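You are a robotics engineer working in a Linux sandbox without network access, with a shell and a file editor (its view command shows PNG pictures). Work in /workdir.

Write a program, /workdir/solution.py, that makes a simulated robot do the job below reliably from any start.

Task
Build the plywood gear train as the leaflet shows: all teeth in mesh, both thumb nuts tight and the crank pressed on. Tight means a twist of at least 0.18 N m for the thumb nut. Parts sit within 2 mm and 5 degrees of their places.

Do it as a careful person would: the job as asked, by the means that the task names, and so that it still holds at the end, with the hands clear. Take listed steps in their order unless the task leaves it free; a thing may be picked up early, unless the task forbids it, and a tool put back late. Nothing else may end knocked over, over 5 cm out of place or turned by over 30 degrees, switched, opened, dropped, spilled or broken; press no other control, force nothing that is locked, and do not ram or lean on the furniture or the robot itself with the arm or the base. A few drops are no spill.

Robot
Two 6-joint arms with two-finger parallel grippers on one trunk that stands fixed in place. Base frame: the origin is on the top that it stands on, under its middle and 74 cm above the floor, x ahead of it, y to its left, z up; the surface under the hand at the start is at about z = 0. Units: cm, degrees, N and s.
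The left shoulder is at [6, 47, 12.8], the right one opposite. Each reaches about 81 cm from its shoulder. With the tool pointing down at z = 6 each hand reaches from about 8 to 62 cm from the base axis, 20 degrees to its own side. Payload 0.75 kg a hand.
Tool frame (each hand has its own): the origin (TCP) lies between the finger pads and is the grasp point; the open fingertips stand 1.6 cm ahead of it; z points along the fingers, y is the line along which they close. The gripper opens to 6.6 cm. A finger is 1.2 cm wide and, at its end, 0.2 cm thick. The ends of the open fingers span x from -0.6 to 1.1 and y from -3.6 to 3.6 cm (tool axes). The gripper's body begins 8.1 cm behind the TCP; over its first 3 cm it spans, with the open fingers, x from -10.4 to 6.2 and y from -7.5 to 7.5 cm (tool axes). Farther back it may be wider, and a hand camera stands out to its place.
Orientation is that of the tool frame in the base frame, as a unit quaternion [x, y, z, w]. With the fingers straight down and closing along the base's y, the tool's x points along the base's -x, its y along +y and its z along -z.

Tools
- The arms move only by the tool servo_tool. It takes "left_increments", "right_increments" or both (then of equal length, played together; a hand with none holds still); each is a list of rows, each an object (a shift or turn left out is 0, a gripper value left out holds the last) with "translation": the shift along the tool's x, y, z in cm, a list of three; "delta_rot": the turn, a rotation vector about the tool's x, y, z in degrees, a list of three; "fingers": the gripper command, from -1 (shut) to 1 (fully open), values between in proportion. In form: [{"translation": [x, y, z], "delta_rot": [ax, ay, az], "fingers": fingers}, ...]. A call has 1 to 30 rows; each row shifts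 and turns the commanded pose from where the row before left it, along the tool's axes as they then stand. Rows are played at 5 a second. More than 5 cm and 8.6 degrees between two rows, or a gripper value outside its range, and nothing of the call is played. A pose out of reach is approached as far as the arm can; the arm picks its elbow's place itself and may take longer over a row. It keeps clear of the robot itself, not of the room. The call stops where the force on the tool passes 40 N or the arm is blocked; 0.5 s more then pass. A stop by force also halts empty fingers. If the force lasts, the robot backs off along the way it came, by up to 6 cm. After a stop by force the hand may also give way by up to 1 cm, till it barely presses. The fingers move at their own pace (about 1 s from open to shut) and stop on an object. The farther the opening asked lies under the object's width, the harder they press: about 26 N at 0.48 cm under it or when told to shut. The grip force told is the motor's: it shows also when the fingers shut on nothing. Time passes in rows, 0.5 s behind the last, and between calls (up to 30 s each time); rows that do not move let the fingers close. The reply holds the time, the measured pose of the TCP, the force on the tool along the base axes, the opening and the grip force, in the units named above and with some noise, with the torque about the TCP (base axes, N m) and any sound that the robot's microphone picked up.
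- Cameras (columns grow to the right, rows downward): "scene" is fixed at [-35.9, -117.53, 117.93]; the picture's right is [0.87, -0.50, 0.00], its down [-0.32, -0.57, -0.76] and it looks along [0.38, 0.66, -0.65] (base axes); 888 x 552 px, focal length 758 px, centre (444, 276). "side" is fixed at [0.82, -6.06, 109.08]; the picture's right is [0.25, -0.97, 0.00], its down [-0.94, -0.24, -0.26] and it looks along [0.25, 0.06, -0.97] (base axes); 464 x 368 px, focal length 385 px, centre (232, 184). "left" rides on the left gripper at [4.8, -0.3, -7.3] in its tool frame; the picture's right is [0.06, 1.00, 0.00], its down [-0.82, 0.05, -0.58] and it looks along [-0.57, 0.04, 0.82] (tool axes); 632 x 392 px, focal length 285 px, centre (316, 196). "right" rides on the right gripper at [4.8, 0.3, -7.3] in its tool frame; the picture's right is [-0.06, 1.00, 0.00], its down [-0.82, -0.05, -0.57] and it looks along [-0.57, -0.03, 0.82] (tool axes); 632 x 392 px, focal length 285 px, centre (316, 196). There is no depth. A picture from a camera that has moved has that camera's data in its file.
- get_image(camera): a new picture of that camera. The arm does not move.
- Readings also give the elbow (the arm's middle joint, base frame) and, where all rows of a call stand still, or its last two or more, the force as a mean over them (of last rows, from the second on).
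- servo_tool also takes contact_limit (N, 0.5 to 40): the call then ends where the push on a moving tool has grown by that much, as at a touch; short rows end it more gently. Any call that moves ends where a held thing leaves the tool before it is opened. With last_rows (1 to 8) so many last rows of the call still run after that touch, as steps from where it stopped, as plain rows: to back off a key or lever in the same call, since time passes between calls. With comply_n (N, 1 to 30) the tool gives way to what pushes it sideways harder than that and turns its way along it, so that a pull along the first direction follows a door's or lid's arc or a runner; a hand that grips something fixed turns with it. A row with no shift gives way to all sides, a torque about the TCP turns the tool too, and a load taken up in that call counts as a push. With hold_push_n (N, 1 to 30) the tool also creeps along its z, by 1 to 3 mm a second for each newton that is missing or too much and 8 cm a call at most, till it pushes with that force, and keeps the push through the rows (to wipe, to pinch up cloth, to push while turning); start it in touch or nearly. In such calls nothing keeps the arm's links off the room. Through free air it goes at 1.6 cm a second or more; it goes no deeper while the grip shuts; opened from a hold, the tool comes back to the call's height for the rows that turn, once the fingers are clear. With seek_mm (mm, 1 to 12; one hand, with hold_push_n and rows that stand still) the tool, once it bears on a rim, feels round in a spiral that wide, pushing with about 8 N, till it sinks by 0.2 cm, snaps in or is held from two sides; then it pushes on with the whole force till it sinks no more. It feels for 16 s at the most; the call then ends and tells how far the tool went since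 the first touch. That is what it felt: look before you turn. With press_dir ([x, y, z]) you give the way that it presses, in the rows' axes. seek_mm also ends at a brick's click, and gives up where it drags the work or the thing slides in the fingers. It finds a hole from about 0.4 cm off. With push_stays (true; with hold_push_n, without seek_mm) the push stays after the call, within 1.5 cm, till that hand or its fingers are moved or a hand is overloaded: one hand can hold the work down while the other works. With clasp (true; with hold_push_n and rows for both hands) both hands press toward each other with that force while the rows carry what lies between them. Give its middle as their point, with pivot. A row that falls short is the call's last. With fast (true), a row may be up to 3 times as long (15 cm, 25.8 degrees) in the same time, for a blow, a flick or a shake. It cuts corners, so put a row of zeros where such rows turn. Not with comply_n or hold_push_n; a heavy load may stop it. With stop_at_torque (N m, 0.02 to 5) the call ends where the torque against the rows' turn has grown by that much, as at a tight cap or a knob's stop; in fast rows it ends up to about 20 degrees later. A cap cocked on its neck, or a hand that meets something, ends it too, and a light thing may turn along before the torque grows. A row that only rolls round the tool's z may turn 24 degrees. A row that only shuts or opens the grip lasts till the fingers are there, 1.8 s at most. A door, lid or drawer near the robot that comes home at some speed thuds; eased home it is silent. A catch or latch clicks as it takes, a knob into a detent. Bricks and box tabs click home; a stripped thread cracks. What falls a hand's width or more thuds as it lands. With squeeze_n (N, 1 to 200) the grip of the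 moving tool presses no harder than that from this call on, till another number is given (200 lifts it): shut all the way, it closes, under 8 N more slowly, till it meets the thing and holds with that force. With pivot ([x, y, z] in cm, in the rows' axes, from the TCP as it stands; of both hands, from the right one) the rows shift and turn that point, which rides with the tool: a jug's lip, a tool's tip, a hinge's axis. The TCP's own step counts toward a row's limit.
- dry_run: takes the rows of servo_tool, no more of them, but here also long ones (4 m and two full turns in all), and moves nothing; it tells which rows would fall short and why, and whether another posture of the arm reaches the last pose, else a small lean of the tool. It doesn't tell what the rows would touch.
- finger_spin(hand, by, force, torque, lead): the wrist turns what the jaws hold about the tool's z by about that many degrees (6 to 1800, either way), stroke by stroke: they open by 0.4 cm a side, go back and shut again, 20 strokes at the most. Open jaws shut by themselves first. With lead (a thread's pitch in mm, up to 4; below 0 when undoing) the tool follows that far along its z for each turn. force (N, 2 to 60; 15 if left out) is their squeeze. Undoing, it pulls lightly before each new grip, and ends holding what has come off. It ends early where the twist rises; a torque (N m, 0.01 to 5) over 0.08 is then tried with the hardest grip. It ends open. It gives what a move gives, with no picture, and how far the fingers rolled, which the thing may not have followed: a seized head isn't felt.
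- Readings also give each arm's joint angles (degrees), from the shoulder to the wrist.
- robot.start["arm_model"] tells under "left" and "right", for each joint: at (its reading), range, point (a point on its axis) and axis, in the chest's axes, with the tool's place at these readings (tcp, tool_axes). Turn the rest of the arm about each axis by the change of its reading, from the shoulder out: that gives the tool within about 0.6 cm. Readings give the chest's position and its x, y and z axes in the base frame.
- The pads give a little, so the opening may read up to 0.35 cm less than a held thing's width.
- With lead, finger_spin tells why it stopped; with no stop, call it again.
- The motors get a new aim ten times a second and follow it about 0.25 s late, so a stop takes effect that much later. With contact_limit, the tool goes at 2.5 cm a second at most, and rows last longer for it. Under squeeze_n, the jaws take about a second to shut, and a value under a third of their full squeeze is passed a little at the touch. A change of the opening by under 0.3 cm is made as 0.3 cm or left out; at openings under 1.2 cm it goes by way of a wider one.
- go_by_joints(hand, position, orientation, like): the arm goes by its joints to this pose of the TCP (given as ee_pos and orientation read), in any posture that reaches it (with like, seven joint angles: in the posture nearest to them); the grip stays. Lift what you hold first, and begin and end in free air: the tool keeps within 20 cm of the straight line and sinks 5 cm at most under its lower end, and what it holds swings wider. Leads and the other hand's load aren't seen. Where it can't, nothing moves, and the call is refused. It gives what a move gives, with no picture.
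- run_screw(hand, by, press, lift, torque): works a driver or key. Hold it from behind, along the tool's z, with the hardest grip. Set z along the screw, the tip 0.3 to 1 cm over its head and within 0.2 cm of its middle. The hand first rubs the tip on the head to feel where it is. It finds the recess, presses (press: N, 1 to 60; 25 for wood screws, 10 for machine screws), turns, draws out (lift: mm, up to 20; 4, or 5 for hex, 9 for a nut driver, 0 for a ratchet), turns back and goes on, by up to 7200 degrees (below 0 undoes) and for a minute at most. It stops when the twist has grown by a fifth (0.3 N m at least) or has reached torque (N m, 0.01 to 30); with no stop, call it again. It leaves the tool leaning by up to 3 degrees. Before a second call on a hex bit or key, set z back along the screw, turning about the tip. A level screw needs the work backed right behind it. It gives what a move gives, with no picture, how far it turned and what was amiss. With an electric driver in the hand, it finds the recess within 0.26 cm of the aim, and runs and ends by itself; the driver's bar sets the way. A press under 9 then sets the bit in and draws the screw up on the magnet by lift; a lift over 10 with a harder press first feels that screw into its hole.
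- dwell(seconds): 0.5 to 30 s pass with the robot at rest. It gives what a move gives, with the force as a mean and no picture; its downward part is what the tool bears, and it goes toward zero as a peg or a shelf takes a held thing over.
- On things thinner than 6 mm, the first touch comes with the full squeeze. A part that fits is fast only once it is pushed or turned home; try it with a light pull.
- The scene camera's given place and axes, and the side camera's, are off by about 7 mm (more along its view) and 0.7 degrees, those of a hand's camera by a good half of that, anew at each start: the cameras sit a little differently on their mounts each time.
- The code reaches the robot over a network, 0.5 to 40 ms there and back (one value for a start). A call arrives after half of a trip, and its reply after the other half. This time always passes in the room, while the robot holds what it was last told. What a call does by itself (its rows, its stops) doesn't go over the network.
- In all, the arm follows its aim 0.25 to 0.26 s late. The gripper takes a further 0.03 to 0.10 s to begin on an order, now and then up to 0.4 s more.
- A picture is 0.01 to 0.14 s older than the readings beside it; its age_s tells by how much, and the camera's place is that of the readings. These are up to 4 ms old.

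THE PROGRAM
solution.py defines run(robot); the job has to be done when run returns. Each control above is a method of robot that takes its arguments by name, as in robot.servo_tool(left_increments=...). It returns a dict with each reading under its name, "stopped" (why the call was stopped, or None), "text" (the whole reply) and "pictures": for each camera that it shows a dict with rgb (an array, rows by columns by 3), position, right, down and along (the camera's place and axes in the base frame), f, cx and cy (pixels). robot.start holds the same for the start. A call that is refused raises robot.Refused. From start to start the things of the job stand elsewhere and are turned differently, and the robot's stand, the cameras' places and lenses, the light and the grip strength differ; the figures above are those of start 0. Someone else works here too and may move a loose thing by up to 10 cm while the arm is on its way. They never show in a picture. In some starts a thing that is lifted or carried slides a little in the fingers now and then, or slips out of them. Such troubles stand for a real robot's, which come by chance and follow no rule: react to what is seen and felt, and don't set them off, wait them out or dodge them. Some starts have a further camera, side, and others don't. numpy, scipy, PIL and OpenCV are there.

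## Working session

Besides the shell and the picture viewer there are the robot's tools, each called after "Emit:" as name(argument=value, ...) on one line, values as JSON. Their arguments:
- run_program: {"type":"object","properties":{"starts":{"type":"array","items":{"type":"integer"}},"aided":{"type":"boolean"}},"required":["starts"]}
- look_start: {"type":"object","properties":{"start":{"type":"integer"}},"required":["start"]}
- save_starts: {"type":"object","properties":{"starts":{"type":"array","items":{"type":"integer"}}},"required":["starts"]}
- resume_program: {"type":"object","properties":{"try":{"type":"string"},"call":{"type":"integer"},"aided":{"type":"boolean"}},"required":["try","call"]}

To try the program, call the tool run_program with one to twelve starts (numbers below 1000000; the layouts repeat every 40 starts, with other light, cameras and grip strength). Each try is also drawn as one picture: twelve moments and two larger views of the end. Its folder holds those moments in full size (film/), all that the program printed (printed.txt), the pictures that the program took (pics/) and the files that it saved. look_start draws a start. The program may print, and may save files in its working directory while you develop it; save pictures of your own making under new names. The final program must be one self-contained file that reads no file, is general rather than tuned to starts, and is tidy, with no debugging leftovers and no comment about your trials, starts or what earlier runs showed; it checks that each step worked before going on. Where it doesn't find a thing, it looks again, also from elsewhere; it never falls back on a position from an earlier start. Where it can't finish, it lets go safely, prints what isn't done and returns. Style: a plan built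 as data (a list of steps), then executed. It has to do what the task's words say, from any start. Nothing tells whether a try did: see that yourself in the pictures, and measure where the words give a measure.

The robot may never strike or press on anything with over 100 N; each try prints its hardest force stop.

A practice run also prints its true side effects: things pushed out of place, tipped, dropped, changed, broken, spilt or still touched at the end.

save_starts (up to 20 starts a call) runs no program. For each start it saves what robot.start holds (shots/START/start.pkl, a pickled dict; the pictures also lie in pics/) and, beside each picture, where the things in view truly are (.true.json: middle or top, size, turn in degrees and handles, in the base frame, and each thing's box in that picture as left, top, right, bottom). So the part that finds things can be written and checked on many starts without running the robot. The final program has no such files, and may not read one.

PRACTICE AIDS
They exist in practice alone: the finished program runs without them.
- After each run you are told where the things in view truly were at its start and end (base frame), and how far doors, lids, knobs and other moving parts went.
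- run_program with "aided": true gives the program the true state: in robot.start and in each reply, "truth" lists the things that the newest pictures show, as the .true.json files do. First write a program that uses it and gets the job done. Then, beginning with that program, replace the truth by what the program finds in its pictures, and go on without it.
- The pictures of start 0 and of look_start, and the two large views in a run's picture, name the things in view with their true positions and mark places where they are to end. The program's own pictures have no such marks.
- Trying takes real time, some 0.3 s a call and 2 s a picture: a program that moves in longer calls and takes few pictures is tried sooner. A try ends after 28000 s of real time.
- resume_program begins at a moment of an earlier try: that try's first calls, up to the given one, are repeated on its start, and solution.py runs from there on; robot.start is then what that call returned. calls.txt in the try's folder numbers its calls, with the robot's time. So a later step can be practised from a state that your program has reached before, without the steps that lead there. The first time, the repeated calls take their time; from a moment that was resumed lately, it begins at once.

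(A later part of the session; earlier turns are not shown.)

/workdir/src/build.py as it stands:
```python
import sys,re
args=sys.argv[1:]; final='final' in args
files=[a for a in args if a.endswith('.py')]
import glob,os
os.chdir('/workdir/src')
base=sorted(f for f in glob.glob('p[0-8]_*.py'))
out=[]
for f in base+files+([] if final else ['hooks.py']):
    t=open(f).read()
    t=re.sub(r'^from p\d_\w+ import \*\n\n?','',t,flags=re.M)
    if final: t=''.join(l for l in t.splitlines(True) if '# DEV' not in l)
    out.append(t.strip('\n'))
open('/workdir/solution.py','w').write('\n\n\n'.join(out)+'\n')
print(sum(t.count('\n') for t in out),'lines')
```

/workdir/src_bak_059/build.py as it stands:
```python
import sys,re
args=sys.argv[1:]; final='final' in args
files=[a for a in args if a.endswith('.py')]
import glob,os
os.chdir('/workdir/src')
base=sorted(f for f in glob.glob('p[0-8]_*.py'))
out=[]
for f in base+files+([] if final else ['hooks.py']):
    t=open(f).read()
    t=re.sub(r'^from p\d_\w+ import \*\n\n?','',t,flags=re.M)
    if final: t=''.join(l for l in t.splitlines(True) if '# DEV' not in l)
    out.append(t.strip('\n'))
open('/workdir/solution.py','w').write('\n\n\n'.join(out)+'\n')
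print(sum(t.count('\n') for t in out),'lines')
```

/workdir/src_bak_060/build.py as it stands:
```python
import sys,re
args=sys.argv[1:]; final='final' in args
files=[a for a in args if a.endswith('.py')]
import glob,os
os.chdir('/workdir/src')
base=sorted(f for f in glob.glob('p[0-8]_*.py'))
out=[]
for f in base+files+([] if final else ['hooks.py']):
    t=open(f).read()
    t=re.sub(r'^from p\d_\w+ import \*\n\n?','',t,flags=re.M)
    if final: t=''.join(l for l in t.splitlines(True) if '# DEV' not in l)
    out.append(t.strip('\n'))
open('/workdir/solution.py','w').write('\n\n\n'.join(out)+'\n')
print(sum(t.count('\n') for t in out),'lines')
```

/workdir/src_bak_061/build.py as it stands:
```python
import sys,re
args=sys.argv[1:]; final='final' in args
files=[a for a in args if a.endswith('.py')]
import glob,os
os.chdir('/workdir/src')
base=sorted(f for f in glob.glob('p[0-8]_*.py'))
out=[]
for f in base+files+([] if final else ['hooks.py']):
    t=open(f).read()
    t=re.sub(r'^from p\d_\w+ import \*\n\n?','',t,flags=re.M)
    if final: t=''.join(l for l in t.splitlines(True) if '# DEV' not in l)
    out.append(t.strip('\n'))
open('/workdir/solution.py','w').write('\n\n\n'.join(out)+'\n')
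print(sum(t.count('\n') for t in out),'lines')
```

Emit:
run_program(starts=[168,218,250,261,266,273])

```text
start 168: the program ran to its end; ended at 557 s after 433 calls; force stops 0; side effects: none; picture: runs/061_start168/film.png
truly, at the start (base frame, cm): short spacer middle [13.0, 0.6, 0.6], turned 52.0 degrees; tall spacer middle [39.4, 19.8, 1.1], turned -117.0 degrees; black pillar middle [18.9, -32.0, 2.1], turned -133.0 degrees; black pillar middle [16.4, 5.6, 2.1], turned 81.0 degrees; blue gear middle [28.7, 29.6, 2.2], turned 33.0 degrees; yellow gear middle [9.5, 16.5, 0.9], turned 44.0 degrees; green gear middle [27.5, 43.9, 0.9], turned -134.0 degrees; red gear middle [34.9, -20.3, 0.9], turned -108.0 degrees; gear bridge middle [41.0, -0.7, 1.7], turned -95.0 degrees; thumb nut middle [22.4, -12.2, 0.7], turned 128.0 degrees; thumb nut middle [4.0, -31.6, 0.7], turned 52.0 degrees; orange crank middle [33.2, -10.6, 1.0], turned -70.0 degrees; leaflet middle [62.6, 21.8, 13.3], turned -101.0 degrees
truly, at the end (base frame, cm): short spacer middle [30.0, 9.5, 2.4], turned 12.0 degrees; tall spacer middle [30.0, 3.9, 2.9], turned -137.0 degrees; black pillar middle [18.9, -32.0, 2.1], turned -133.0 degrees; black pillar middle [30.0, 21.2, 3.9], turned 96.0 degrees; blue gear middle [24.1, 12.1, 4.0], turned 15.0 degrees; yellow gear middle [30.0, 15.5, 2.7], turned 48.0 degrees; green gear middle [30.0, 9.5, 3.8], turned -150.0 degrees; red gear middle [30.0, 3.9, 4.9], turned -107.0 degrees; gear bridge middle [41.0, -0.7, 1.7], turned -95.0 degrees; thumb nut middle [30.0, -1.2, 7.7], turned -40.0 degrees; thumb nut middle [4.0, -31.6, 0.7], turned 52.0 degrees; orange crank middle [24.1, 11.0, 6.4], turned -90.0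 degrees; leaflet middle [62.6, 21.8, 13.3], turned -101.0 degrees
10 troubles

start 218: the program ran to its end; ended at 1188 s after 768 calls; force stops 0; side effects: none; picture: runs/061_start218/film.png
truly, at the start (base frame, cm): short spacer middle [12.6, -6.2, 0.6], turned 52.0 degrees; tall spacer middle [21.9, -6.9, 1.1], turned -150.0 degrees; black pillar middle [27.7, -56.8, 2.1], turned -34.0 degrees; black pillar middle [41.1, -46.9, 2.1], turned 65.0 degrees; blue gear middle [22.8, 17.1, 2.2], turned -98.0 degrees; yellow gear middle [50.6, 29.7, 0.9], turned 8.0 degrees; green gear middle [39.9, 17.1, 0.9], turned 62.0 degrees; red gear middle [22.1, -32.3, 0.9], turned 60.0 degrees; gear bridge middle [46.8, -11.4, 1.7], turned -99.0 degrees; thumb nut middle [40.4, -37.3, 0.7], turned 126.0 degrees; thumb nut middle [45.6, -28.0, 0.7], turned -68.0 degrees; orange crank middle [26.4, -47.5, 1.0], turned -90.0 degrees; leaflet middle [64.0, -18.2, 13.3], turned -94.0 degrees; bridge rest middle [46.8, -11.4, 0.7], turned -99.0 degrees
truly, at the end (base frame, cm): short spacer middle [35.0, -10.5, 2.4], turned 53.0 degrees; tall spacer middle [35.0, -16.1, 2.9], turned 41.0 degrees; black pillar middle [27.7, -56.8, 2.1], turned -34.0 degrees; black pillar middle [35.0, 1.2, 3.9], turned 47.0 degrees; blue gear middle [29.1, -7.9, 4.0], turned -94.0 degrees; yellow gear middle [35.0, -4.5, 2.7], turned -36.0 degrees; green gear middle [35.0, -10.5, 3.8], turned 54.0 degrees; red gear middle [35.0, -16.1, 4.9], turned 61.0 degrees; gear bridge middle [46.8, -11.4, 1.7], turned -99.0 degrees; thumb nut middle [40.2, -37.5, 0.7], turned 126.0 degrees; thumb nut middle [39.8, -37.0, 2.0], turned 33.0 degrees; orange crank middle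 [29.1, -9.0, 6.4], turned -90.0 degrees
gave up mount the thumb nut on the right stud the thumb nut is no longer where it was
17 troubles

start 250: the program ran to its end; ended at 740 s after 511 calls; force stops 0; side effects: none; picture: runs/061_start250/film.png
truly, at the start (base frame, cm): short spacer middle [25.5, 23.0, 0.6], turned 90.0 degrees; tall spacer middle [28.6, 16.9, 1.1], turned -103.0 degrees; black pillar middle [21.3, -14.0, 2.1], turned 1.0 degrees; black pillar middle [12.8, -9.6, 2.1], turned 146.0 degrees; blue gear middle [28.7, 40.1, 2.2], turned -73.0 degrees; yellow gear middle [35.3, 29.9, 0.9], turned 2.0 degrees; green gear middle [43.6, 18.2, 0.9], turned -3.0 degrees; red gear middle [26.9, -30.1, 0.9], turned -30.0 degrees; gear bridge middle [47.5, -10.4, 1.7], turned -82.0 degrees; thumb nut middle [38.5, -45.6, 0.7], turned 93.0 degrees; thumb nut middle [43.2, -37.8, 0.7], turned -165.0 degrees; orange crank middle [6.3, -22.6, 1.0], turned 161.0 degrees; bridge rest middle [47.5, -10.4, 0.7], turned -82.0 degrees; leaflet middle [67.3, 6.1, 13.3], turned -95.0 degrees
truly, at the end (base frame, cm): short spacer middle [35.0, -5.5, 2.4], turned 109.0 degrees; tall spacer middle [35.0, -11.1, 2.9], turned -57.0 degrees; black pillar middle [21.3, -14.0, 2.1], turned 1.0 degrees; black pillar middle [35.0, 6.2, 3.9], turned 112.0 degrees; blue gear middle [29.1, -2.9, 4.0], turned -79.0 degrees; yellow gear middle [35.0, 0.5, 2.7], turned -12.0 degrees; green gear middle [35.0, -5.5, 3.8], turned -12.0 degrees; red gear middle [35.0, -11.1, 4.9], turned -23.0 degrees; gear bridge middle [47.5, -10.4, 1.7], turned -82.0 degrees; thumb nut middle [38.5, -45.6, 0.7], turned 93.0 degrees; thumb nut middle [35.0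, -16.2, 7.7], turned -149.0 degrees; orange crank middle [29.2, -4.1, 6.4], turned -90.0 degrees
11 troubles

start 261: the program ran to its end; ended at 662 s after 492 calls; force stops 0; side effects: none; picture: runs/061_start261/film.png
truly, at the start (base frame, cm): short spacer middle [17.0, 15.0, 0.6], turned 54.0 degrees; tall spacer middle [14.3, 3.5, 1.1], turned -18.0 degrees; black pillar middle [20.5, -18.2, 2.1], turned 178.0 degrees; black pillar middle [26.2, -29.9, 2.1], turned 108.0 degrees; blue gear middle [10.4, 23.0, 2.2], turned -6.0 degrees; yellow gear middle [37.6, 25.6, 0.9], turned 69.0 degrees; green gear middle [33.4, 41.5, 0.9], turned 46.0 degrees; red gear middle [27.9, -20.4, 0.9], turned -167.0 degrees; gear bridge middle [44.4, 1.8, 1.7], turned -75.0 degrees; thumb nut middle [43.4, -13.6, 0.7], turned -176.0 degrees; thumb nut middle [33.5, -32.8, 0.7], turned 19.0 degrees; orange crank middle [1.3, -23.8, 1.0], turned -3.0 degrees; bridge rest middle [44.4, 1.8, 0.7], turned -75.0 degrees; leaflet middle [64.0, 10.6, 13.3], turned -84.0 degrees
truly, at the end (base frame, cm): short spacer middle [30.0, 4.5, 2.4], turned 126.0 degrees; tall spacer middle [30.0, -1.1, 2.9], turned -138.0 degrees; black pillar middle [30.0, 16.1, 3.9], turned -129.0 degrees; black pillar middle [26.2, -29.9, 2.1], turned 108.0 degrees; blue gear middle [24.1, 7.1, 4.0], turned 0.0 degrees; yellow gear middle [30.0, 10.5, 2.7], turned 24.0 degrees; green gear middle [30.0, 4.5, 3.8], turned 25.0 degrees; red gear middle [30.0, -1.1, 4.9], turned -164.0 degrees; gear bridge middle [44.4, 1.8, 1.7], turned -75.0 degrees; thumb nut middle [30.0, -6.2, 7.7], turned 47.0 degrees; thumb nut middle [33.5, -32.8, 0.7], turned 19.0 degrees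; orange crank middle [24.1, 6.0, 6.4], turned -90.0 degrees
10 troubles

start 266: the program ran to its end; ended at 723 s after 511 calls; force stops 0; side effects: none; picture: runs/061_start266/film.png
truly, at the start (base frame, cm): short spacer middle [22.9, 38.5, 0.6], turned -144.0 degrees; tall spacer middle [20.4, 33.4, 1.1], turned 62.0 degrees; black pillar middle [15.7, -19.3, 2.1], turned -92.0 degrees; black pillar middle [16.9, -28.6, 2.1], turned 101.0 degrees; blue gear middle [30.7, 32.8, 2.2], turned 23.0 degrees; yellow gear middle [47.9, 19.9, 0.9], turned 92.0 degrees; green gear middle [59.4, 32.2, 0.9], turned -126.0 degrees; red gear middle [26.4, -26.0, 0.9], turned 125.0 degrees; gear bridge middle [50.3, -2.2, 1.7], turned -97.0 degrees; thumb nut middle [54.6, -17.9, 0.7], turned -7.0 degrees; thumb nut middle [26.8, -36.9, 0.7], turned -105.0 degrees; orange crank middle [37.9, -24.8, 1.0], turned 125.0 degrees; bridge rest middle [50.3, -2.2, 0.7], turned -97.0 degrees; leaflet middle [68.7, 2.2, 13.3], turned -92.0 degrees
truly, at the end (base frame, cm): 
10 troubles

start 273: the program ran to its end; ended at 613 s after 463 calls; force stops 0; side effects: none; picture: runs/061_start273/film.png
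truly, at the start (base frame, cm): short spacer middle [38.7, 6.6, 0.6], turned 160.0 degrees; tall spacer middle [16.3, 20.3, 1.1], turned 18.0 degrees; black pillar middle [16.6, -3.7, 2.1], turned -114.0 degrees; black pillar middle [18.7, -54.9, 2.1], turned -121.0 degrees; blue gear middle [19.6, 7.8, 2.2], turned -7.0 degrees; yellow gear middle [19.5, -16.1, 0.9], turned 55.0 degrees; green gear middle [26.9, 27.2, 0.9], turned 30.0 degrees; red gear middle [33.7, -40.1, 0.9], turned 117.0 degrees; gear bridge middle [47.1, -10.1, 1.7], turned -92.0 degrees; thumb nut middle [15.3, -34.0, 0.7], turned 71.0 degrees; thumb nut middle [19.3, -28.7, 0.7], turned 95.0 degrees; orange crank middle [46.5, -37.7, 1.0], turned 83.0 degrees
truly, at the end (base frame, cm): short spacer middle [35.0, -10.5, 2.4], turned -143.0 degrees; tall spacer middle [35.0, -16.1, 2.9], turned 0.0 degrees; black pillar middle [35.0, 1.1, 3.9], turned 57.0 degrees; black pillar middle [18.7, -54.9, 2.1], turned -121.0 degrees; blue gear middle [29.1, -7.9, 4.0], turned 1.0 degrees; yellow gear middle [35.0, -4.5, 2.7], turned 60.0 degrees; green gear middle [35.0, -10.5, 3.8], turned 24.0 degrees; red gear middle [35.0, -16.1, 4.9], turned 117.0 degrees; gear bridge middle [47.1, -10.1, 1.7], turned -92.0 degrees; thumb nut middle [35.0, -21.2, 7.7], turned -89.0 degrees; thumb nut middle [34.8, -41.9, 0.7], turned 29.0 degrees; orange crank middle [29.1, -9.0, 6.4], turned -91.0 degrees
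10 troubles
```

```bash
cd /workdir; for s in 168 218 250 261 266 273; do echo == $s; grep -E 'DROP|TROUBLE|search|GAVE|RETRY|Traceback' runs/061_start$s/dbg.txt | sed -E 's/^\[[0-9]+ [0-9]+s\] +//' | awk '/^DROP/{printf "%s%s:", (n++?" | ":""), $2; next} /^TROUBLE/{printf (/dropped/?"":/no longer/?" T":" T(" $0 ")"); next} /^search/{printf "s"; next} /^GAVE/{printf " GAVE UP"; next} {printf " R"}'; echo; done; tail -4 runs/061_start266/dbg.txt | cut -c1-150; grep -E 'DROP thumb|transfer thumb|refit|TROUBLE' runs/061_start218/dbg.txt | sed -n '/DROP thumb/,$p' | head -30 | cut -c1-140
```

```text
== 168
short: | tall: | yellow: | blue: | green: | red: | pillar: T(TROUBLE the right arm was stopped: stopped in row 5 (right hand): the held thing left the tool; the commanded pose is now the measured one) T | crank:
== 218
sssssssssssssssssssshort: | tall: | yellow: | blue: | green: | red: | pillar: T(TROUBLE the right hand cannot get there with the pillar) | thumb:ssssssssssssssssssssssssssssss Tssssssssssssssssssssssssssssss T Tsssssssss T Tssssssssssssssssssssssssssssss T T GAVE UP | crank:
== 250
short: | tall: T T | yellow: | blue: | green: | red: | pillar: | thumb: | crank:ssssssssss
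== 261
short: | tall: T | yellow: | blue: | green: | red: | pillar: | thumb: | crank:
== 266
ssshort: | tall: | yellow: | blue: | green: | red: | pillar: | thumb:ssssssssssssssssssssssssssssss T | crank:
== 273
short: T | tall: | yellow: | blue: | green: | red: | pillar: | thumb: | crank:
[501 710s]   level 1.1 3.48
[505 713s]   locate 398 0.73 [ 0.01  0.    0.01 -0.1   0.03 -0.11] [0.18 1.48]
[505 713s]   inspect 121 0.92 [-0.    0.04  0.09  0.08 -0.06 -0.17]
[511 723s] END cpu 110
[400 501s] DROP thumb nut 15 [ 46.54 -27.23   9.67]
[402 503s] TROUBLE dropped
[478 656s] transfer thumb nut 0 [ 40.4 -24.5   3.3] right 40 2.75 6.9 False
[481 664s]   refit 0 31 0.26 [ -0.14   0.73   0.45 -51.74 -16.86   1.36] [ 40.29 -23.8    3.7 ]
[481 664s] TROUBLE the thumb nut is no longer where it was
[556 815s] transfer thumb nut 0 [25.5 -9.9  3.6] right -22 2.75 10.5 False
[560 826s]   refit 0 70 0.58 [-0.25  0.52  0.29 11.01 -3.43  4.14] [25.28 -9.42  3.91]
[560 826s] TROUBLE the thumb nut is no longer where it was
[567 837s] transfer thumb nut 0 [ 27.6 -23.8   3.4] right -22 2.75 7.6 False
[569 842s]   refit 0 52 0.43 [ 0.27 -0.8   0.01 -2.89 -0.07  0.13] [ 27.84 -24.63   3.45]
[569 842s] TROUBLE the thumb nut is no longer where it was
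[598 896s] transfer thumb nut 0 [24.  -0.5  3.3] left -30 2.75 5.2 False
[601 908s]   refit 0 80 0.75 [ 0.38 -0.1  -0.14  9.42 12.75  1.19] [24.36 -0.56  3.19]
[601 908s] transfer thumb nut 0 [24.4 -0.6  3.2] right -22 2.75 7.6 False
[604 920s]   refit 0 68 0.5 [   1.14   -0.89    0.09   -6.37    0.62 -178.6 ] [25.5  -1.46  3.29]
[604 920s] TROUBLE the thumb nut is no longer where it was
[611 929s] transfer thumb nut 0 [ 24.1 -21.2   3.2] right 40 2.75 5.7 False
[613 936s]   refit 0 17 0.13 [   2.05    0.77   -0.33   22.01    1.43 -130.39] [ 26.16 -20.47   2.86]
[613 936s] TROUBLE the thumb nut is no longer where it was
[688 1071s] transfer thumb nut 1 [ 40.4 -36.7   0.1] right 0 2.75 0.2 True
[691 1077s]   refit -1 121 0.9 [ -0.31  -0.37   2.59 163.45  70.57   1.08] [ 40.04 -37.07   2.7 ]
[691 1077s] TROUBLE the thumb nut is no longer where it was
[702 1098s] transfer thumb nut 1 [ 40.1 -36.8   0.3] right 0 2.75 1.6 True
[704 1101s]   refit -1 95 0.7 [ -0.07  -0.26   2.36 172.25 -45.55  -0.53] [ 39.99 -37.04   2.68]
[704 1101s] TROUBLE the thumb nut is no longer where it was
[711 1112s]   refit 0 144 0.85 [-0.01 -0.01  0.17  0.75 -0.88 -0.14] [ 28.11 -46.46   1.27]
[713 1114s]   refit 0 133 0.84 [-0.01  0.04  0.05  0.34  0.06 -0.16] [ 28.1  -46.42   1.33]
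[720 1122s] TROUBLE dropped
[729 1136s]   refit 0 131 0.76 [-0.14  0.15  0.26 -0.61  0.59  0.86] [ 31.08 -44.46   1.2 ]
[731 1140s]   refit 0 153 0.88 [-0.    0.    0.14  1.32 -0.91 -0.15] [ 31.08 -44.46   1.34]
```

View /workdir/runs/061_start266/film.png

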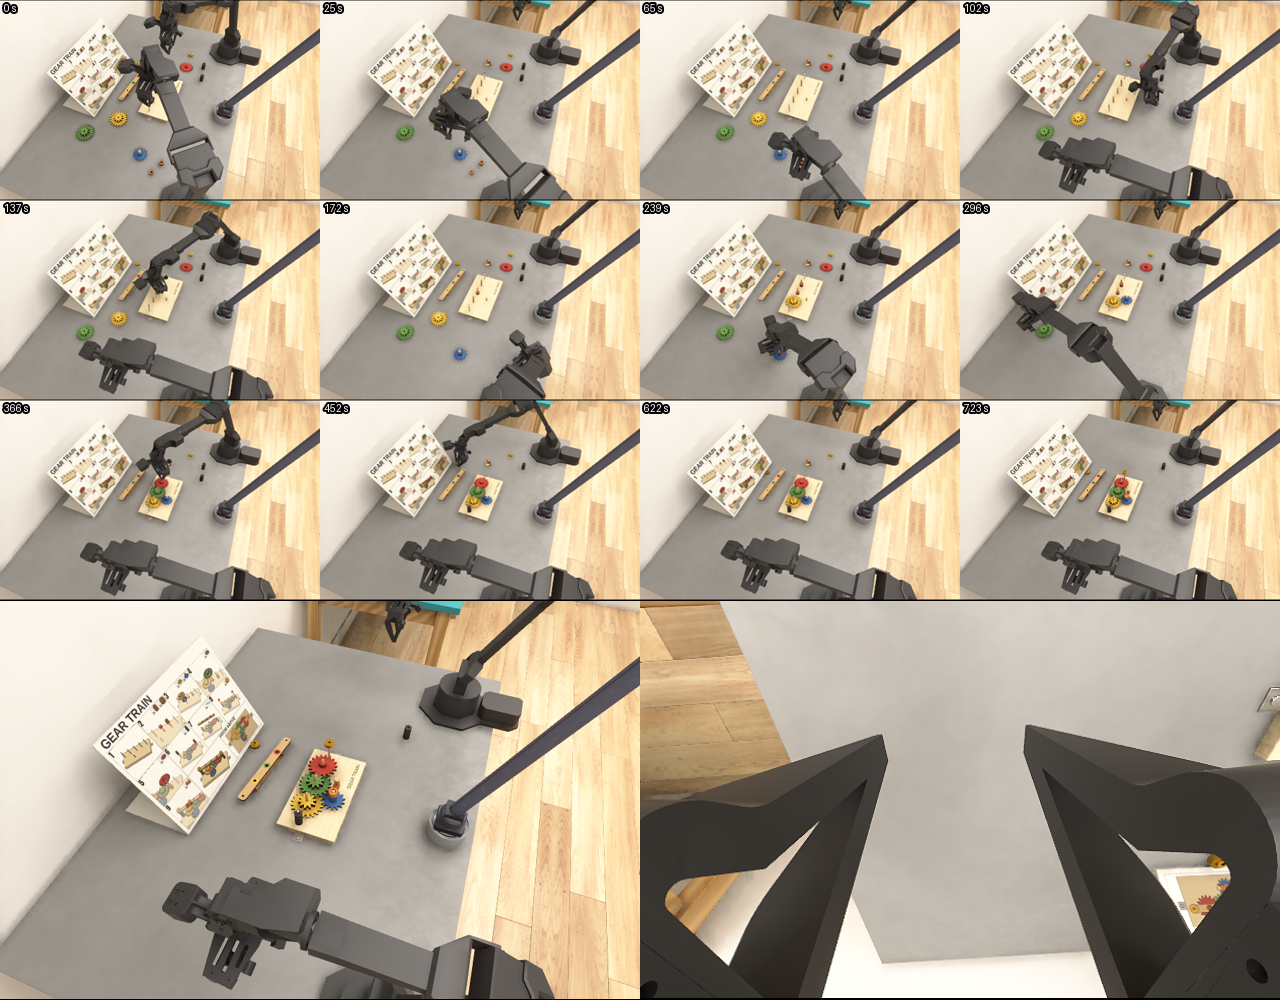

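```bash
cd /workdir; python src/build.py final; awk 'length>120' solution.py; grep -n 'LOG\|DEBUG\|DEV\|open(' solution.py | head; python - <<'EOF'
import ast,re
t=open('/workdir/solution.py').read(); tree=ast.parse(t)
names=[n.name for n in ast.walk(tree) if isinstance(n,(ast.FunctionDef,ast.ClassDef))]
names+=[x.id for n in tree.body if isinstance(n,ast.Assign) for tg in n.targets for x in ast.walk(tg) if isinstance(x,ast.Name)]
names+=[a.asname or a.name for n in tree.body if isinstance(n,(ast.Import,ast.ImportFrom)) for a in n.names]
print('unused', [n for n in set(names) if len(re.findall(r'\b'+re.escape(n)+r'\b',t))<2])
EOF
rm -rf src_bak_062; cp -r src src_bak_062; cp solution.py src_bak_062/final.py
```

```text
1980 lines
unused ['run', '__str__']
```

Emit:
run_program(starts=[297,298,299,300,301,302,303,304,305,306,307,329])

```text
start 297: the program ran to its end; ended at 706 s after 453 calls; force stops 0; side effects: none; picture: runs/062_start297/film.png
truly, at the start (base frame, cm): short spacer middle [48.2, 41.6, 0.6], turned 24.0 degrees; tall spacer middle [25.7, 46.8, 1.1], turned -149.0 degrees; black pillar middle [16.4, 7.0, 2.1], turned 74.0 degrees; black pillar middle [19.0, -30.6, 2.1], turned 123.0 degrees; blue gear middle [46.7, 48.2, 2.2], turned 178.0 degrees; yellow gear middle [36.0, 34.1, 0.9], turned 174.0 degrees; green gear middle [51.9, 26.4, 0.9], turned 87.0 degrees; red gear middle [14.7, -5.8, 0.9], turned -170.0 degrees; gear bridge middle [47.4, 0.9, 1.7], turned -84.0 degrees; thumb nut middle [38.4, -16.3, 0.7], turned 4.0 degrees; thumb nut middle [12.4, -15.7, 0.7], turned -80.0 degrees; orange crank middle [29.2, -25.1, 1.0], turned 75.0 degrees; bridge rest middle [47.4, 0.9, 0.7], turned -84.0 degrees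; leaflet middle [67.7, -4.5, 13.3], turned -88.0 degrees
truly, at the end (base frame, cm): short spacer middle [35.0, 4.5, 2.4], turned 12.0 degrees; tall spacer middle [35.0, -1.1, 2.9], turned 150.0 degrees; black pillar middle [35.0, 16.2, 3.9], turned 74.0 degrees; black pillar middle [35.0, -6.2, 3.9], turned 171.0 degrees; blue gear middle [29.1, 7.1, 4.0], turned -179.0 degrees; yellow gear middle [35.0, 10.5, 2.7], turned 168.0 degrees; green gear middle [35.0, 4.5, 3.8], turned 59.0 degrees; red gear middle [35.0, -1.1, 4.9], turned -163.0 degrees; gear bridge middle [35.0, 5.0, 6.2], turned -90.0 degrees; thumb nut middle [35.0, -6.2, 7.2], turned 88.0 degrees; thumb nut middle [35.0, 16.2, 7.2], turned -66.0 degrees; orange crank middle [29.1, 5.9, 6.3], turned -89.0 degrees

start 298: the program ran to its end; ended at 800 s after 529 calls; force stops 0; side effects: none; picture: runs/062_start298/film.png
truly, at the start (base frame, cm): short spacer middle [12.6, -6.2, 0.6], turned 52.0 degrees; tall spacer middle [21.9, -6.9, 1.1], turned -150.0 degrees; black pillar middle [27.7, -56.8, 2.1], turned -34.0 degrees; black pillar middle [41.1, -46.9, 2.1], turned 65.0 degrees; blue gear middle [22.8, 17.1, 2.2], turned -98.0 degrees; yellow gear middle [50.6, 29.7, 0.9], turned 8.0 degrees; green gear middle [39.9, 17.1, 0.9], turned 62.0 degrees; red gear middle [22.1, -32.3, 0.9], turned 60.0 degrees; gear bridge middle [46.8, -11.4, 1.7], turned -99.0 degrees; thumb nut middle [40.4, -37.3, 0.7], turned 126.0 degrees; thumb nut middle [45.6, -28.0, 0.7], turned -68.0 degrees; orange crank middle [26.4, -47.5, 1.0], turned -90.0 degrees; bridge rest middle [46.8, -11.4, 0.7], turned -99.0 degrees; leaflet middle [64.0, -18.2, 13.3], turned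 -94.0 degrees
truly, at the end (base frame, cm): short spacer middle [35.0, -10.5, 2.4], turned 46.0 degrees; tall spacer middle [35.0, -16.1, 2.9], turned -114.0 degrees; black pillar middle [35.0, -21.2, 3.9], turned 50.0 degrees; black pillar middle [35.0, 1.2, 3.9], turned 90.0 degrees; blue gear middle [29.1, -7.9, 4.0], turned -111.0 degrees; yellow gear middle [35.0, -4.5, 2.7], turned -24.0 degrees; green gear middle [35.0, -10.5, 3.8], turned 84.0 degrees; red gear middle [35.0, -16.1, 4.9], turned 63.0 degrees; gear bridge middle [35.0, -10.0, 6.2], turned -90.0 degrees; thumb nut middle [35.0, -21.2, 7.2], turned 162.0 degrees; thumb nut middle [35.0, 1.2, 7.2], turned -42.0 degrees; orange crank middle [29.1, -9.1, 6.3], turned -90.0 degrees

start 299: the program ran to its end; ended at 751 s after 510 calls; force stops 0; side effects: none; picture: runs/062_start299/film.png
truly, at the start (base frame, cm): short spacer middle [34.3, 26.8, 0.6], turned 55.0 degrees; tall spacer middle [12.4, 9.8, 1.1], turned -47.0 degrees; black pillar middle [11.7, -8.8, 2.1], turned 170.0 degrees; black pillar middle [29.1, -32.9, 2.1], turned 154.0 degrees; blue gear middle [31.3, 45.8, 2.2], turned 120.0 degrees; yellow gear middle [19.9, 22.5, 0.9], turned -159.0 degrees; green gear middle [43.8, 44.7, 0.9], turned 0.0 degrees; red gear middle [42.8, -19.5, 0.9], turned -143.0 degrees; gear bridge middle [48.1, 7.0, 1.7], turned -101.0 degrees; thumb nut middle [47.8, -30.5, 0.7], turned -43.0 degrees; thumb nut middle [24.3, -28.0, 0.7], turned -152.0 degrees; orange crank middle [8.8, -31.6, 1.0], turned -168.0 degrees; bridge rest middle [48.1, 7.0, 0.7], turned -101.0 degrees; leaflet middle [65.8, 7.7, 13.3], turned -86.0 degrees
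truly, at the end (base frame, cm): tall spacer middle [35.0, -1.1, 2.9], turned -48.0 degrees; black pillar middle [35.0, 16.2, 3.9], turned 171.0 degrees; black pillar middle [35.0, -6.2, 3.9], turned -133.0 degrees; blue gear middle [29.1, 7.1, 4.0], turned 102.0 degrees; yellow gear middle [35.0, 10.5, 2.7], turned -156.0 degrees; green gear middle [35.0, 4.5, 3.8], turned -12.0 degrees; red gear middle [35.0, -1.1, 4.9], turned -103.0 degrees; gear bridge middle [35.0, 5.0, 6.2], turned -90.0 degrees; thumb nut middle [35.0, -6.2, 7.2], turned 67.0 degrees; thumb nut middle [35.0, 16.2, 7.2], turned -171.0 degrees; orange crank middle [29.2, 5.9, 6.3], turned -88.0 degrees

start 300: the program ran to its end; ended at 670 s after 438 calls; force stops 0; side effects: none; picture: runs/062_start300/film.png
truly, at the start (base frame, cm): short spacer middle [7.0, 10.9, 0.6], turned -9.0 degrees; tall spacer middle [21.3, 19.5, 1.1], turned -145.0 degrees; black pillar middle [52.8, -7.3, 2.1], turned 31.0 degrees; black pillar middle [31.6, -24.2, 2.1], turned 43.0 degrees; blue gear middle [21.1, 28.8, 2.2], turned -171.0 degrees; yellow gear middle [44.3, 15.8, 0.9], turned 70.0 degrees; green gear middle [39.8, 33.2, 0.9], turned 120.0 degrees; red gear middle [18.4, -3.4, 0.9], turned -63.0 degrees; gear bridge middle [46.5, -7.0, 1.7], turned -90.0 degrees; thumb nut middle [52.4, -23.4, 0.7], turned -9.0 degrees; thumb nut middle [38.2, -23.4, 0.7], turned 1.0 degrees; orange crank middle [20.2, -20.5, 1.0], turned 159.0 degrees; bridge rest middle [46.5, -7.0, 0.7], turned -90.0 degrees; leaflet middle [69.0, -5.8, 13.3], turned -97.0 degrees
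truly, at the end (base frame, cm): short spacer middle [35.0, -5.5, 2.4], turned 3.0 degrees; tall spacer middle [35.0, -11.1, 2.9], turned -145.0 degrees; black pillar middle [35.0, 6.2, 3.9], turned 43.0 degrees; black pillar middle [34.9, -16.2, 3.9], turned 67.0 degrees; blue gear middle [29.1, -2.9, 4.0], turned 165.0 degrees; yellow gear middle [35.0, 0.5, 2.7], turned 36.0 degrees; green gear middle [35.0, -5.5, 3.8], turned 89.0 degrees; red gear middle [35.0, -11.1, 4.9], turned -60.0 degrees; gear bridge middle [35.0, -5.0, 6.2], turned -90.0 degrees; thumb nut middle [35.0, -16.2, 7.2], turned -58.0 degrees; thumb nut middle [35.0, 6.2, 7.2], turned 12.0 degrees; orange crank middle [29.1, -4.0, 6.3], turned -90.0 degrees

start 301: the program ran to its end; ended at 784 s after 490 calls; force stops 0; side effects: none; picture: runs/062_start301/film.png
truly, at the start (base frame, cm): short spacer middle [17.0, 15.0, 0.6], turned 54.0 degrees; tall spacer middle [14.3, 3.5, 1.1], turned -18.0 degrees; black pillar middle [20.5, -18.2, 2.1], turned 178.0 degrees; black pillar middle [26.2, -29.9, 2.1], turned 108.0 degrees; blue gear middle [10.4, 23.0, 2.2], turned -6.0 degrees; yellow gear middle [37.6, 25.6, 0.9], turned 69.0 degrees; green gear middle [33.4, 41.5, 0.9], turned 46.0 degrees; red gear middle [27.9, -20.4, 0.9], turned -167.0 degrees; gear bridge middle [44.4, 1.8, 1.7], turned -75.0 degrees; thumb nut middle [43.4, -13.6, 0.7], turned -176.0 degrees; thumb nut middle [33.5, -32.8, 0.7], turned 19.0 degrees; orange crank middle [1.3, -23.8, 1.0], turned -3.0 degrees; bridge rest middle [44.4, 1.8, 0.7], turned -75.0 degrees; leaflet middle [64.0, 10.6, 13.3], turned -84.0 degrees
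truly, at the end (base frame, cm): short spacer middle [30.0, 4.5, 2.4], turned 31.0 degrees; tall spacer middle [30.0, -1.1, 2.9], turned -18.0 degrees; black pillar middle [30.0, 16.1, 3.9], turned -165.0 degrees; black pillar middle [30.0, -6.2, 3.9], turned -179.0 degrees; blue gear middle [24.1, 7.1, 4.0], turned 1.0 degrees; yellow gear middle [30.0, 10.5, 2.7], turned 60.0 degrees; green gear middle [30.0, 4.5, 3.8], turned 24.0 degrees; red gear middle [30.0, -1.1, 4.9], turned -144.0 degrees; gear bridge middle [30.0, 5.0, 6.2], turned -90.0 degrees; thumb nut middle [30.0, 16.2, 7.2], turned -179.0 degrees; thumb nut middle [30.0, -6.2, 7.2], turned 36.0 degrees; orange crank middle [24.1, 5.9, 6.3], turned -90.0 degrees

start 302: the program ran to its end; ended at 774 s after 513 calls; force stops 0; side effects: none; picture: runs/062_start302/film.png
truly, at the start (base frame, cm): short spacer middle [21.6, 25.3, 0.6], turned -66.0 degrees; tall spacer middle [16.2, 18.0, 1.1], turned 65.0 degrees; black pillar middle [49.8, -9.5, 2.1], turned 1.0 degrees; black pillar middle [33.8, -27.9, 2.1], turned -91.0 degrees; blue gear middle [12.3, -0.7, 2.2], turned -143.0 degrees; yellow gear middle [30.2, 32.2, 0.9], turned -4.0 degrees; green gear middle [29.9, 18.3, 0.9], turned -13.0 degrees; red gear middle [45.2, -26.7, 0.9], turned -147.0 degrees; gear bridge middle [41.7, -3.1, 1.7], turned -81.0 degrees; thumb nut middle [21.5, -28.7, 0.7], turned 47.0 degrees; thumb nut middle [25.9, -49.3, 0.7], turned -32.0 degrees; orange crank middle [6.1, -10.3, 1.0], turned -142.0 degrees; bridge rest middle [41.7, -3.1, 0.7], turned -81.0 degrees; leaflet middle [63.8, -1.1, 13.3], turned -92.0 degrees
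truly, at the end (base frame, cm): short spacer middle [30.0, -5.5, 2.4], turned -79.0 degrees; tall spacer middle [30.0, -11.1, 2.9], turned 79.0 degrees; black pillar middle [30.0, 6.2, 3.9], turned 18.0 degrees; black pillar middle [30.0, -16.2, 3.8], turned -44.0 degrees; blue gear middle [24.1, -2.9, 4.0], turned -126.0 degrees; yellow gear middle [30.0, 0.5, 2.7], turned -48.0 degrees; green gear middle [30.0, -5.5, 3.8], turned -30.0 degrees; red gear middle [30.0, -11.1, 4.9], turned -114.0 degrees; gear bridge middle [30.0, -5.0, 6.2], turned -90.0 degrees; thumb nut middle [30.0, 6.2, 7.2], turned 55.0 degrees; orange crank middle [24.1, -4.0, 6.3], turned -90.0 degrees

start 303: the program ran to its end; ended at 754 s after 486 calls; force stops 0; side effects: none; picture: runs/062_start303/film.png
truly, at the start (base frame, cm): short spacer middle [45.7, 3.8, 0.6], turned 93.0 degrees; tall spacer middle [41.9, 34.5, 1.1], turned 83.0 degrees; black pillar middle [26.5, -41.9, 2.1], turned -37.0 degrees; black pillar middle [37.7, -19.0, 2.1], turned 175.0 degrees; blue gear middle [52.4, 27.7, 2.2], turned -129.0 degrees; yellow gear middle [9.1, 14.0, 0.9], turned 152.0 degrees; green gear middle [22.7, 37.4, 0.9], turned 120.0 degrees; red gear middle [25.9, -16.0, 0.9], turned 51.0 degrees; gear bridge middle [50.9, 4.6, 1.7], turned -88.0 degrees; thumb nut middle [12.9, -22.3, 0.7], turned 85.0 degrees; thumb nut middle [15.8, -27.0, 0.7], turned 95.0 degrees; orange crank middle [12.8, 3.6, 1.0], turned -42.0 degrees; bridge rest middle [50.9, 4.6, 0.7], turned -88.0 degrees; leaflet middle [69.3, 9.0, 13.3], turned -89.0 degrees
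truly, at the end (base frame, cm): black pillar middle [35.0, -6.2, 3.9], turned 37.0 degrees; black pillar middle [35.0, 16.2, 3.9], turned 174.0 degrees; blue gear middle [29.1, 7.1, 4.0], turned -138.0 degrees; yellow gear middle [35.0, 10.5, 2.7], turned 156.0 degrees; green gear middle [35.0, 4.5, 3.8], turned 120.0 degrees; red gear middle [35.0, -1.1, 4.9], turned 65.0 degrees; gear bridge middle [35.0, 5.0, 6.2], turned -90.0 degrees; thumb nut middle [35.0, 16.2, 7.2], turned 100.0 degrees; thumb nut middle [35.0, -6.2, 7.2], turned 115.0 degrees; orange crank middle [29.1, 5.9, 6.3], turned -90.0 degrees

start 304: the program ran to its end; ended at 702 s after 457 calls; force stops 0; side effects: none; picture: runs/062_start304/film.png
truly, at the start (base frame, cm): short spacer middle [15.5, -7.1, 0.6], turned -6.0 degrees; tall spacer middle [7.7, 3.0, 1.1], turned 87.0 degrees; black pillar middle [23.2, -27.5, 2.1], turned 89.0 degrees; black pillar middle [24.6, -43.9, 2.1], turned -34.0 degrees; blue gear middle [19.8, 22.2, 2.2], turned -146.0 degrees; yellow gear middle [40.8, 35.3, 0.9], turned 64.0 degrees; green gear middle [42.0, 19.9, 0.9], turned 36.0 degrees; red gear middle [36.0, -31.7, 0.9], turned -134.0 degrees; gear bridge middle [41.3, -7.3, 1.7], turned -93.0 degrees; thumb nut middle [46.4, -20.3, 0.7], turned -6.0 degrees; thumb nut middle [17.3, -37.1, 0.7], turned 22.0 degrees; orange crank middle [12.2, -19.3, 1.0], turned -139.0 degrees; bridge rest middle [41.3, -7.3, 0.7], turned -93.0 degrees; leaflet middle [65.9, 4.5, 13.3], turned -91.0 degrees
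truly, at the end (base frame, cm): short spacer middle [30.0, -5.5, 2.4], turned -7.0 degrees; tall spacer middle [30.0, -11.1, 2.9], turned 87.0 degrees; black pillar middle [30.0, 6.1, 3.9], turned 101.0 degrees; black pillar middle [30.0, -16.2, 3.9], turned 37.0 degrees; blue gear middle [24.1, -2.9, 4.0], turned -154.0 degrees; yellow gear middle [30.0, 0.5, 2.7], turned 24.0 degrees; green gear middle [30.0, -5.5, 3.8], turned 24.0 degrees; red gear middle [30.0, -11.1, 4.9], turned -103.0 degrees; gear bridge middle [30.0, -5.0, 6.2], turned -90.0 degrees; thumb nut middle [30.0, 6.2, 7.2], turned -36.0 degrees; thumb nut middle [30.0, -16.2, 7.2], turned 92.0 degrees; orange crank middle [24.1, -4.0, 6.3], turned -90.0 degrees

start 305: the program ran to its end; ended at 742 s after 476 calls; force stops 0; side effects: none; picture: runs/062_start305/film.png
truly, at the start (base frame, cm): short spacer middle [35.7, 16.1, 0.6], turned 20.0 degrees; tall spacer middle [16.8, 19.4, 1.1], turned -103.0 degrees; black pillar middle [42.3, -44.6, 2.1], turned -166.0 degrees; black pillar middle [26.4, -21.3, 2.1], turned 156.0 degrees; blue gear middle [24.8, 46.8, 2.2], turned 175.0 degrees; yellow gear middle [35.2, 45.7, 0.9], turned 177.0 degrees; green gear middle [48.4, 27.3, 0.9], turned 125.0 degrees; red gear middle [5.7, -26.5, 0.9], turned 163.0 degrees; gear bridge middle [43.8, 2.8, 1.7], turned -78.0 degrees; thumb nut middle [26.8, -42.1, 0.7], turned -136.0 degrees; thumb nut middle [11.1, -10.8, 0.7], turned 91.0 degrees; orange crank middle [42.1, -15.1, 1.0], turned -63.0 degrees; bridge rest middle [43.8, 2.8, 0.7], turned -78.0 degrees; leaflet middle [64.6, -4.0, 13.3], turned -96.0 degrees
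truly, at the end (base frame, cm): tall spacer middle [30.0, -6.1, 2.9], turned -102.0 degrees; black pillar middle [30.0, 11.1, 3.9], turned 156.0 degrees; blue gear middle [24.1, 2.1, 4.0], turned 165.0 degrees; yellow gear middle [30.0, 5.5, 2.7], turned 180.0 degrees; green gear middle [30.0, -0.5, 3.8], turned 92.0 degrees; red gear middle [30.0, -6.1, 4.9], turned 159.0 degrees; gear bridge middle [30.0, -0.1, 6.2], turned -90.0 degrees; thumb nut middle [30.0, -11.2, 7.2], turned -106.0 degrees; thumb nut middle [30.0, 11.2, 7.2], turned 101.0 degrees; orange crank middle [24.1, 0.9, 6.3], turned -89.0 degrees

start 306: the program ran to its end; ended at 812 s after 533 calls; force stops 0; side effects: none; picture: runs/062_start306/film.png
truly, at the start (base frame, cm): short spacer middle [22.9, 38.5, 0.6], turned -144.0 degrees; tall spacer middle [20.3, 33.4, 1.1], turned 62.0 degrees; black pillar middle [15.7, -19.3, 2.1], turned -92.0 degrees; black pillar middle [16.9, -28.6, 2.1], turned 101.0 degrees; blue gear middle [30.7, 32.8, 2.2], turned 23.0 degrees; yellow gear middle [47.9, 19.9, 0.9], turned 92.0 degrees; green gear middle [59.4, 32.2, 0.9], turned -126.0 degrees; red gear middle [26.5, -25.9, 0.9], turned 125.0 degrees; gear bridge middle [50.3, -2.2, 1.7], turned -97.0 degrees; thumb nut middle [54.6, -17.8, 0.7], turned -7.0 degrees; thumb nut middle [26.8, -36.9, 0.7], turned -105.0 degrees; orange crank middle [38.0, -24.8, 1.0], turned 125.0 degrees; bridge rest middle [50.3, -2.2, 0.7], turned -97.0 degrees; leaflet middle [68.7, 2.2, 13.3], turned -92.0 degrees
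truly, at the end (base frame, cm): short spacer middle [35.0, -0.5, 2.4], turned -155.0 degrees; tall spacer middle [35.0, -6.1, 2.9], turned -34.0 degrees; black pillar middle [35.0, 11.2, 3.9], turned -92.0 degrees; black pillar middle [35.0, -11.2, 3.9], turned 139.0 degrees; blue gear middle [29.1, 2.1, 4.0], turned 23.0 degrees; yellow gear middle [35.0, 5.5, 2.7], turned 96.0 degrees; green gear middle [35.0, -0.5, 3.8], turned -155.0 degrees; red gear middle [35.0, -6.1, 4.9], turned 157.0 degrees; gear bridge middle [35.0, 0.0, 6.2], turned -90.0 degrees; thumb nut middle [35.0, 11.2, 7.2], turned 66.0 degrees; thumb nut middle [35.0, -11.2, 7.2], turned -67.0 degrees; orange crank middle [29.1, 0.9, 6.3], turned -90.0 degrees

start 307: the program ran to its end; ended at 770 s after 496 calls; force stops 0; side effects: none; picture: runs/062_start307/film.png
truly, at the start (base frame, cm): short spacer middle [40.1, 27.4, 0.6], turned -41.0 degrees; tall spacer middle [23.8, 52.5, 1.1], turned -86.0 degrees; black pillar middle [24.4, -17.1, 2.1], turned -151.0 degrees; black pillar middle [38.0, -14.6, 2.1], turned -148.0 degrees; blue gear middle [49.6, 20.0, 2.2], turned -111.0 degrees; yellow gear middle [5.0, 13.4, 0.9], turned -137.0 degrees; green gear middle [23.9, 31.3, 0.9], turned 34.0 degrees; red gear middle [14.3, -6.6, 0.9], turned -104.0 degrees; gear bridge middle [46.4, 1.3, 1.7], turned -86.0 degrees; thumb nut middle [33.7, -26.7, 0.7], turned 111.0 degrees; thumb nut middle [39.5, -21.8, 0.7], turned -83.0 degrees; orange crank middle [50.2, -16.7, 1.0], turned 160.0 degrees; bridge rest middle [46.4, 1.3, 0.7], turned -86.0 degrees; leaflet middle [70.3, 13.4, 13.3], turned -93.0 degrees
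truly, at the end (base frame, cm): tall spacer middle [35.0, -1.1, 2.9], turned -74.0 degrees; black pillar middle [35.0, -6.2, 3.9], turned -115.0 degrees; black pillar middle [35.0, 16.2, 3.9], turned -156.0 degrees; blue gear middle [29.1, 7.1, 4.0], turned -110.0 degrees; yellow gear middle [35.0, 10.5, 2.7], turned -132.0 degrees; green gear middle [35.0, 4.5, 3.8], turned 31.0 degrees; red gear middle [35.0, -1.1, 4.9], turned -107.0 degrees; gear bridge middle [34.9, 5.0, 6.2], turned -90.0 degrees; thumb nut middle [35.0, -6.2, 7.2], turned 136.0 degrees; thumb nut middle [35.0, 16.2, 7.2], turned -21.0 degrees; orange crank middle [29.1, 5.9, 6.3], turned -89.0 degrees

start 329: the program ran to its end; ended at 668 s after 449 calls; force stops 0; side effects: none; picture: runs/062_start329/film.png
truly, at the start (base frame, cm): short spacer middle [10.6, 0.7, 0.6], turned -27.0 degrees; tall spacer middle [13.1, 15.4, 1.1], turned -39.0 degrees; black pillar middle [6.0, -12.2, 2.1], turned 164.0 degrees; black pillar middle [32.9, -38.9, 2.1], turned 70.0 degrees; blue gear middle [22.5, 21.7, 2.2], turned -120.0 degrees; yellow gear middle [33.9, 18.7, 0.9], turned 174.0 degrees; green gear middle [39.7, 34.0, 0.9], turned -83.0 degrees; red gear middle [27.9, -26.6, 0.9], turned -6.0 degrees; gear bridge middle [38.7, -2.3, 1.7], turned -94.0 degrees; thumb nut middle [2.6, -19.1, 0.7], turned 4.0 degrees; thumb nut middle [10.3, -14.5, 0.7], turned -84.0 degrees; orange crank middle [38.0, -30.1, 1.0], turned -85.0 degrees; bridge rest middle [38.7, -2.3, 0.7], turned -94.0 degrees; leaflet middle [57.8, -4.4, 13.3], turned -85.0 degrees
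truly, at the end (base frame, cm): tall spacer middle [25.0, -11.1, 2.9], turned -38.0 degrees; black pillar middle [25.0, 6.2, 3.9], turned 165.0 degrees; black pillar middle [25.0, -16.2, 3.9], turned 117.0 degrees; blue gear middle [19.1, -2.9, 4.0], turned -122.0 degrees; yellow gear middle [25.0, 0.5, 2.7], turned 180.0 degrees; green gear middle [25.0, -5.5, 3.8], turned -90.0 degrees; red gear middle [25.0, -11.1, 4.9], turned 21.0 degrees; gear bridge middle [25.0, -5.1, 6.2], turned -90.0 degrees; thumb nut middle [25.0, -16.2, 7.2], turned 29.0 degrees; thumb nut middle [25.0, 6.2, 7.2], turned -179.0 degrees; orange crank middle [19.1, -4.0, 6.3], turned -90.0 degrees
```

```bash
cd /workdir; cmp solution.py src_bak_062/final.py && echo same; wc -l solution.py; ls runs | grep '^062' ; ls runs/062_start302; for d in runs/062_*; do echo "== $d"; cat $d/printed.txt | tail -5; grep -ci 'left the tool' $d/calls.txt; done; head -20 runs/062_start302/calls.txt
```

```text
same
1999 solution.py
062_start297
062_start298
062_start299
062_start300
062_start301
062_start302
062_start303
062_start304
062_start305
062_start306
062_start307
062_start329
calls.txt
film
film.png
pics
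printed.txt
solution.py
== runs/062_start297
0
== runs/062_start298
0
== runs/062_start299
0
== runs/062_start300
0
== runs/062_start301
0
== runs/062_start302
0
== runs/062_start303
0
== runs/062_start304
0
== runs/062_start305
0
== runs/062_start306
0
== runs/062_start307
0
== runs/062_start329
0
1 3.8 s servo_tool
2 7.3 s servo_tool
3 7.3 s get_image
4 9.3 s servo_tool
5 9.3 s get_image
6 11.2 s servo_tool
7 11.2 s get_image
8 13.0 s servo_tool
9 13.0 s get_image
10 16.5 s servo_tool
11 16.5 s get_image
12 20.1 s servo_tool
13 23.6 s servo_tool
14 23.6 s get_image
15 25.6 s servo_tool
16 25.6 s get_image
17 27.5 s servo_tool
18 27.5 s get_image
19 29.5 s servo_tool
20 29.5 s get_image
```

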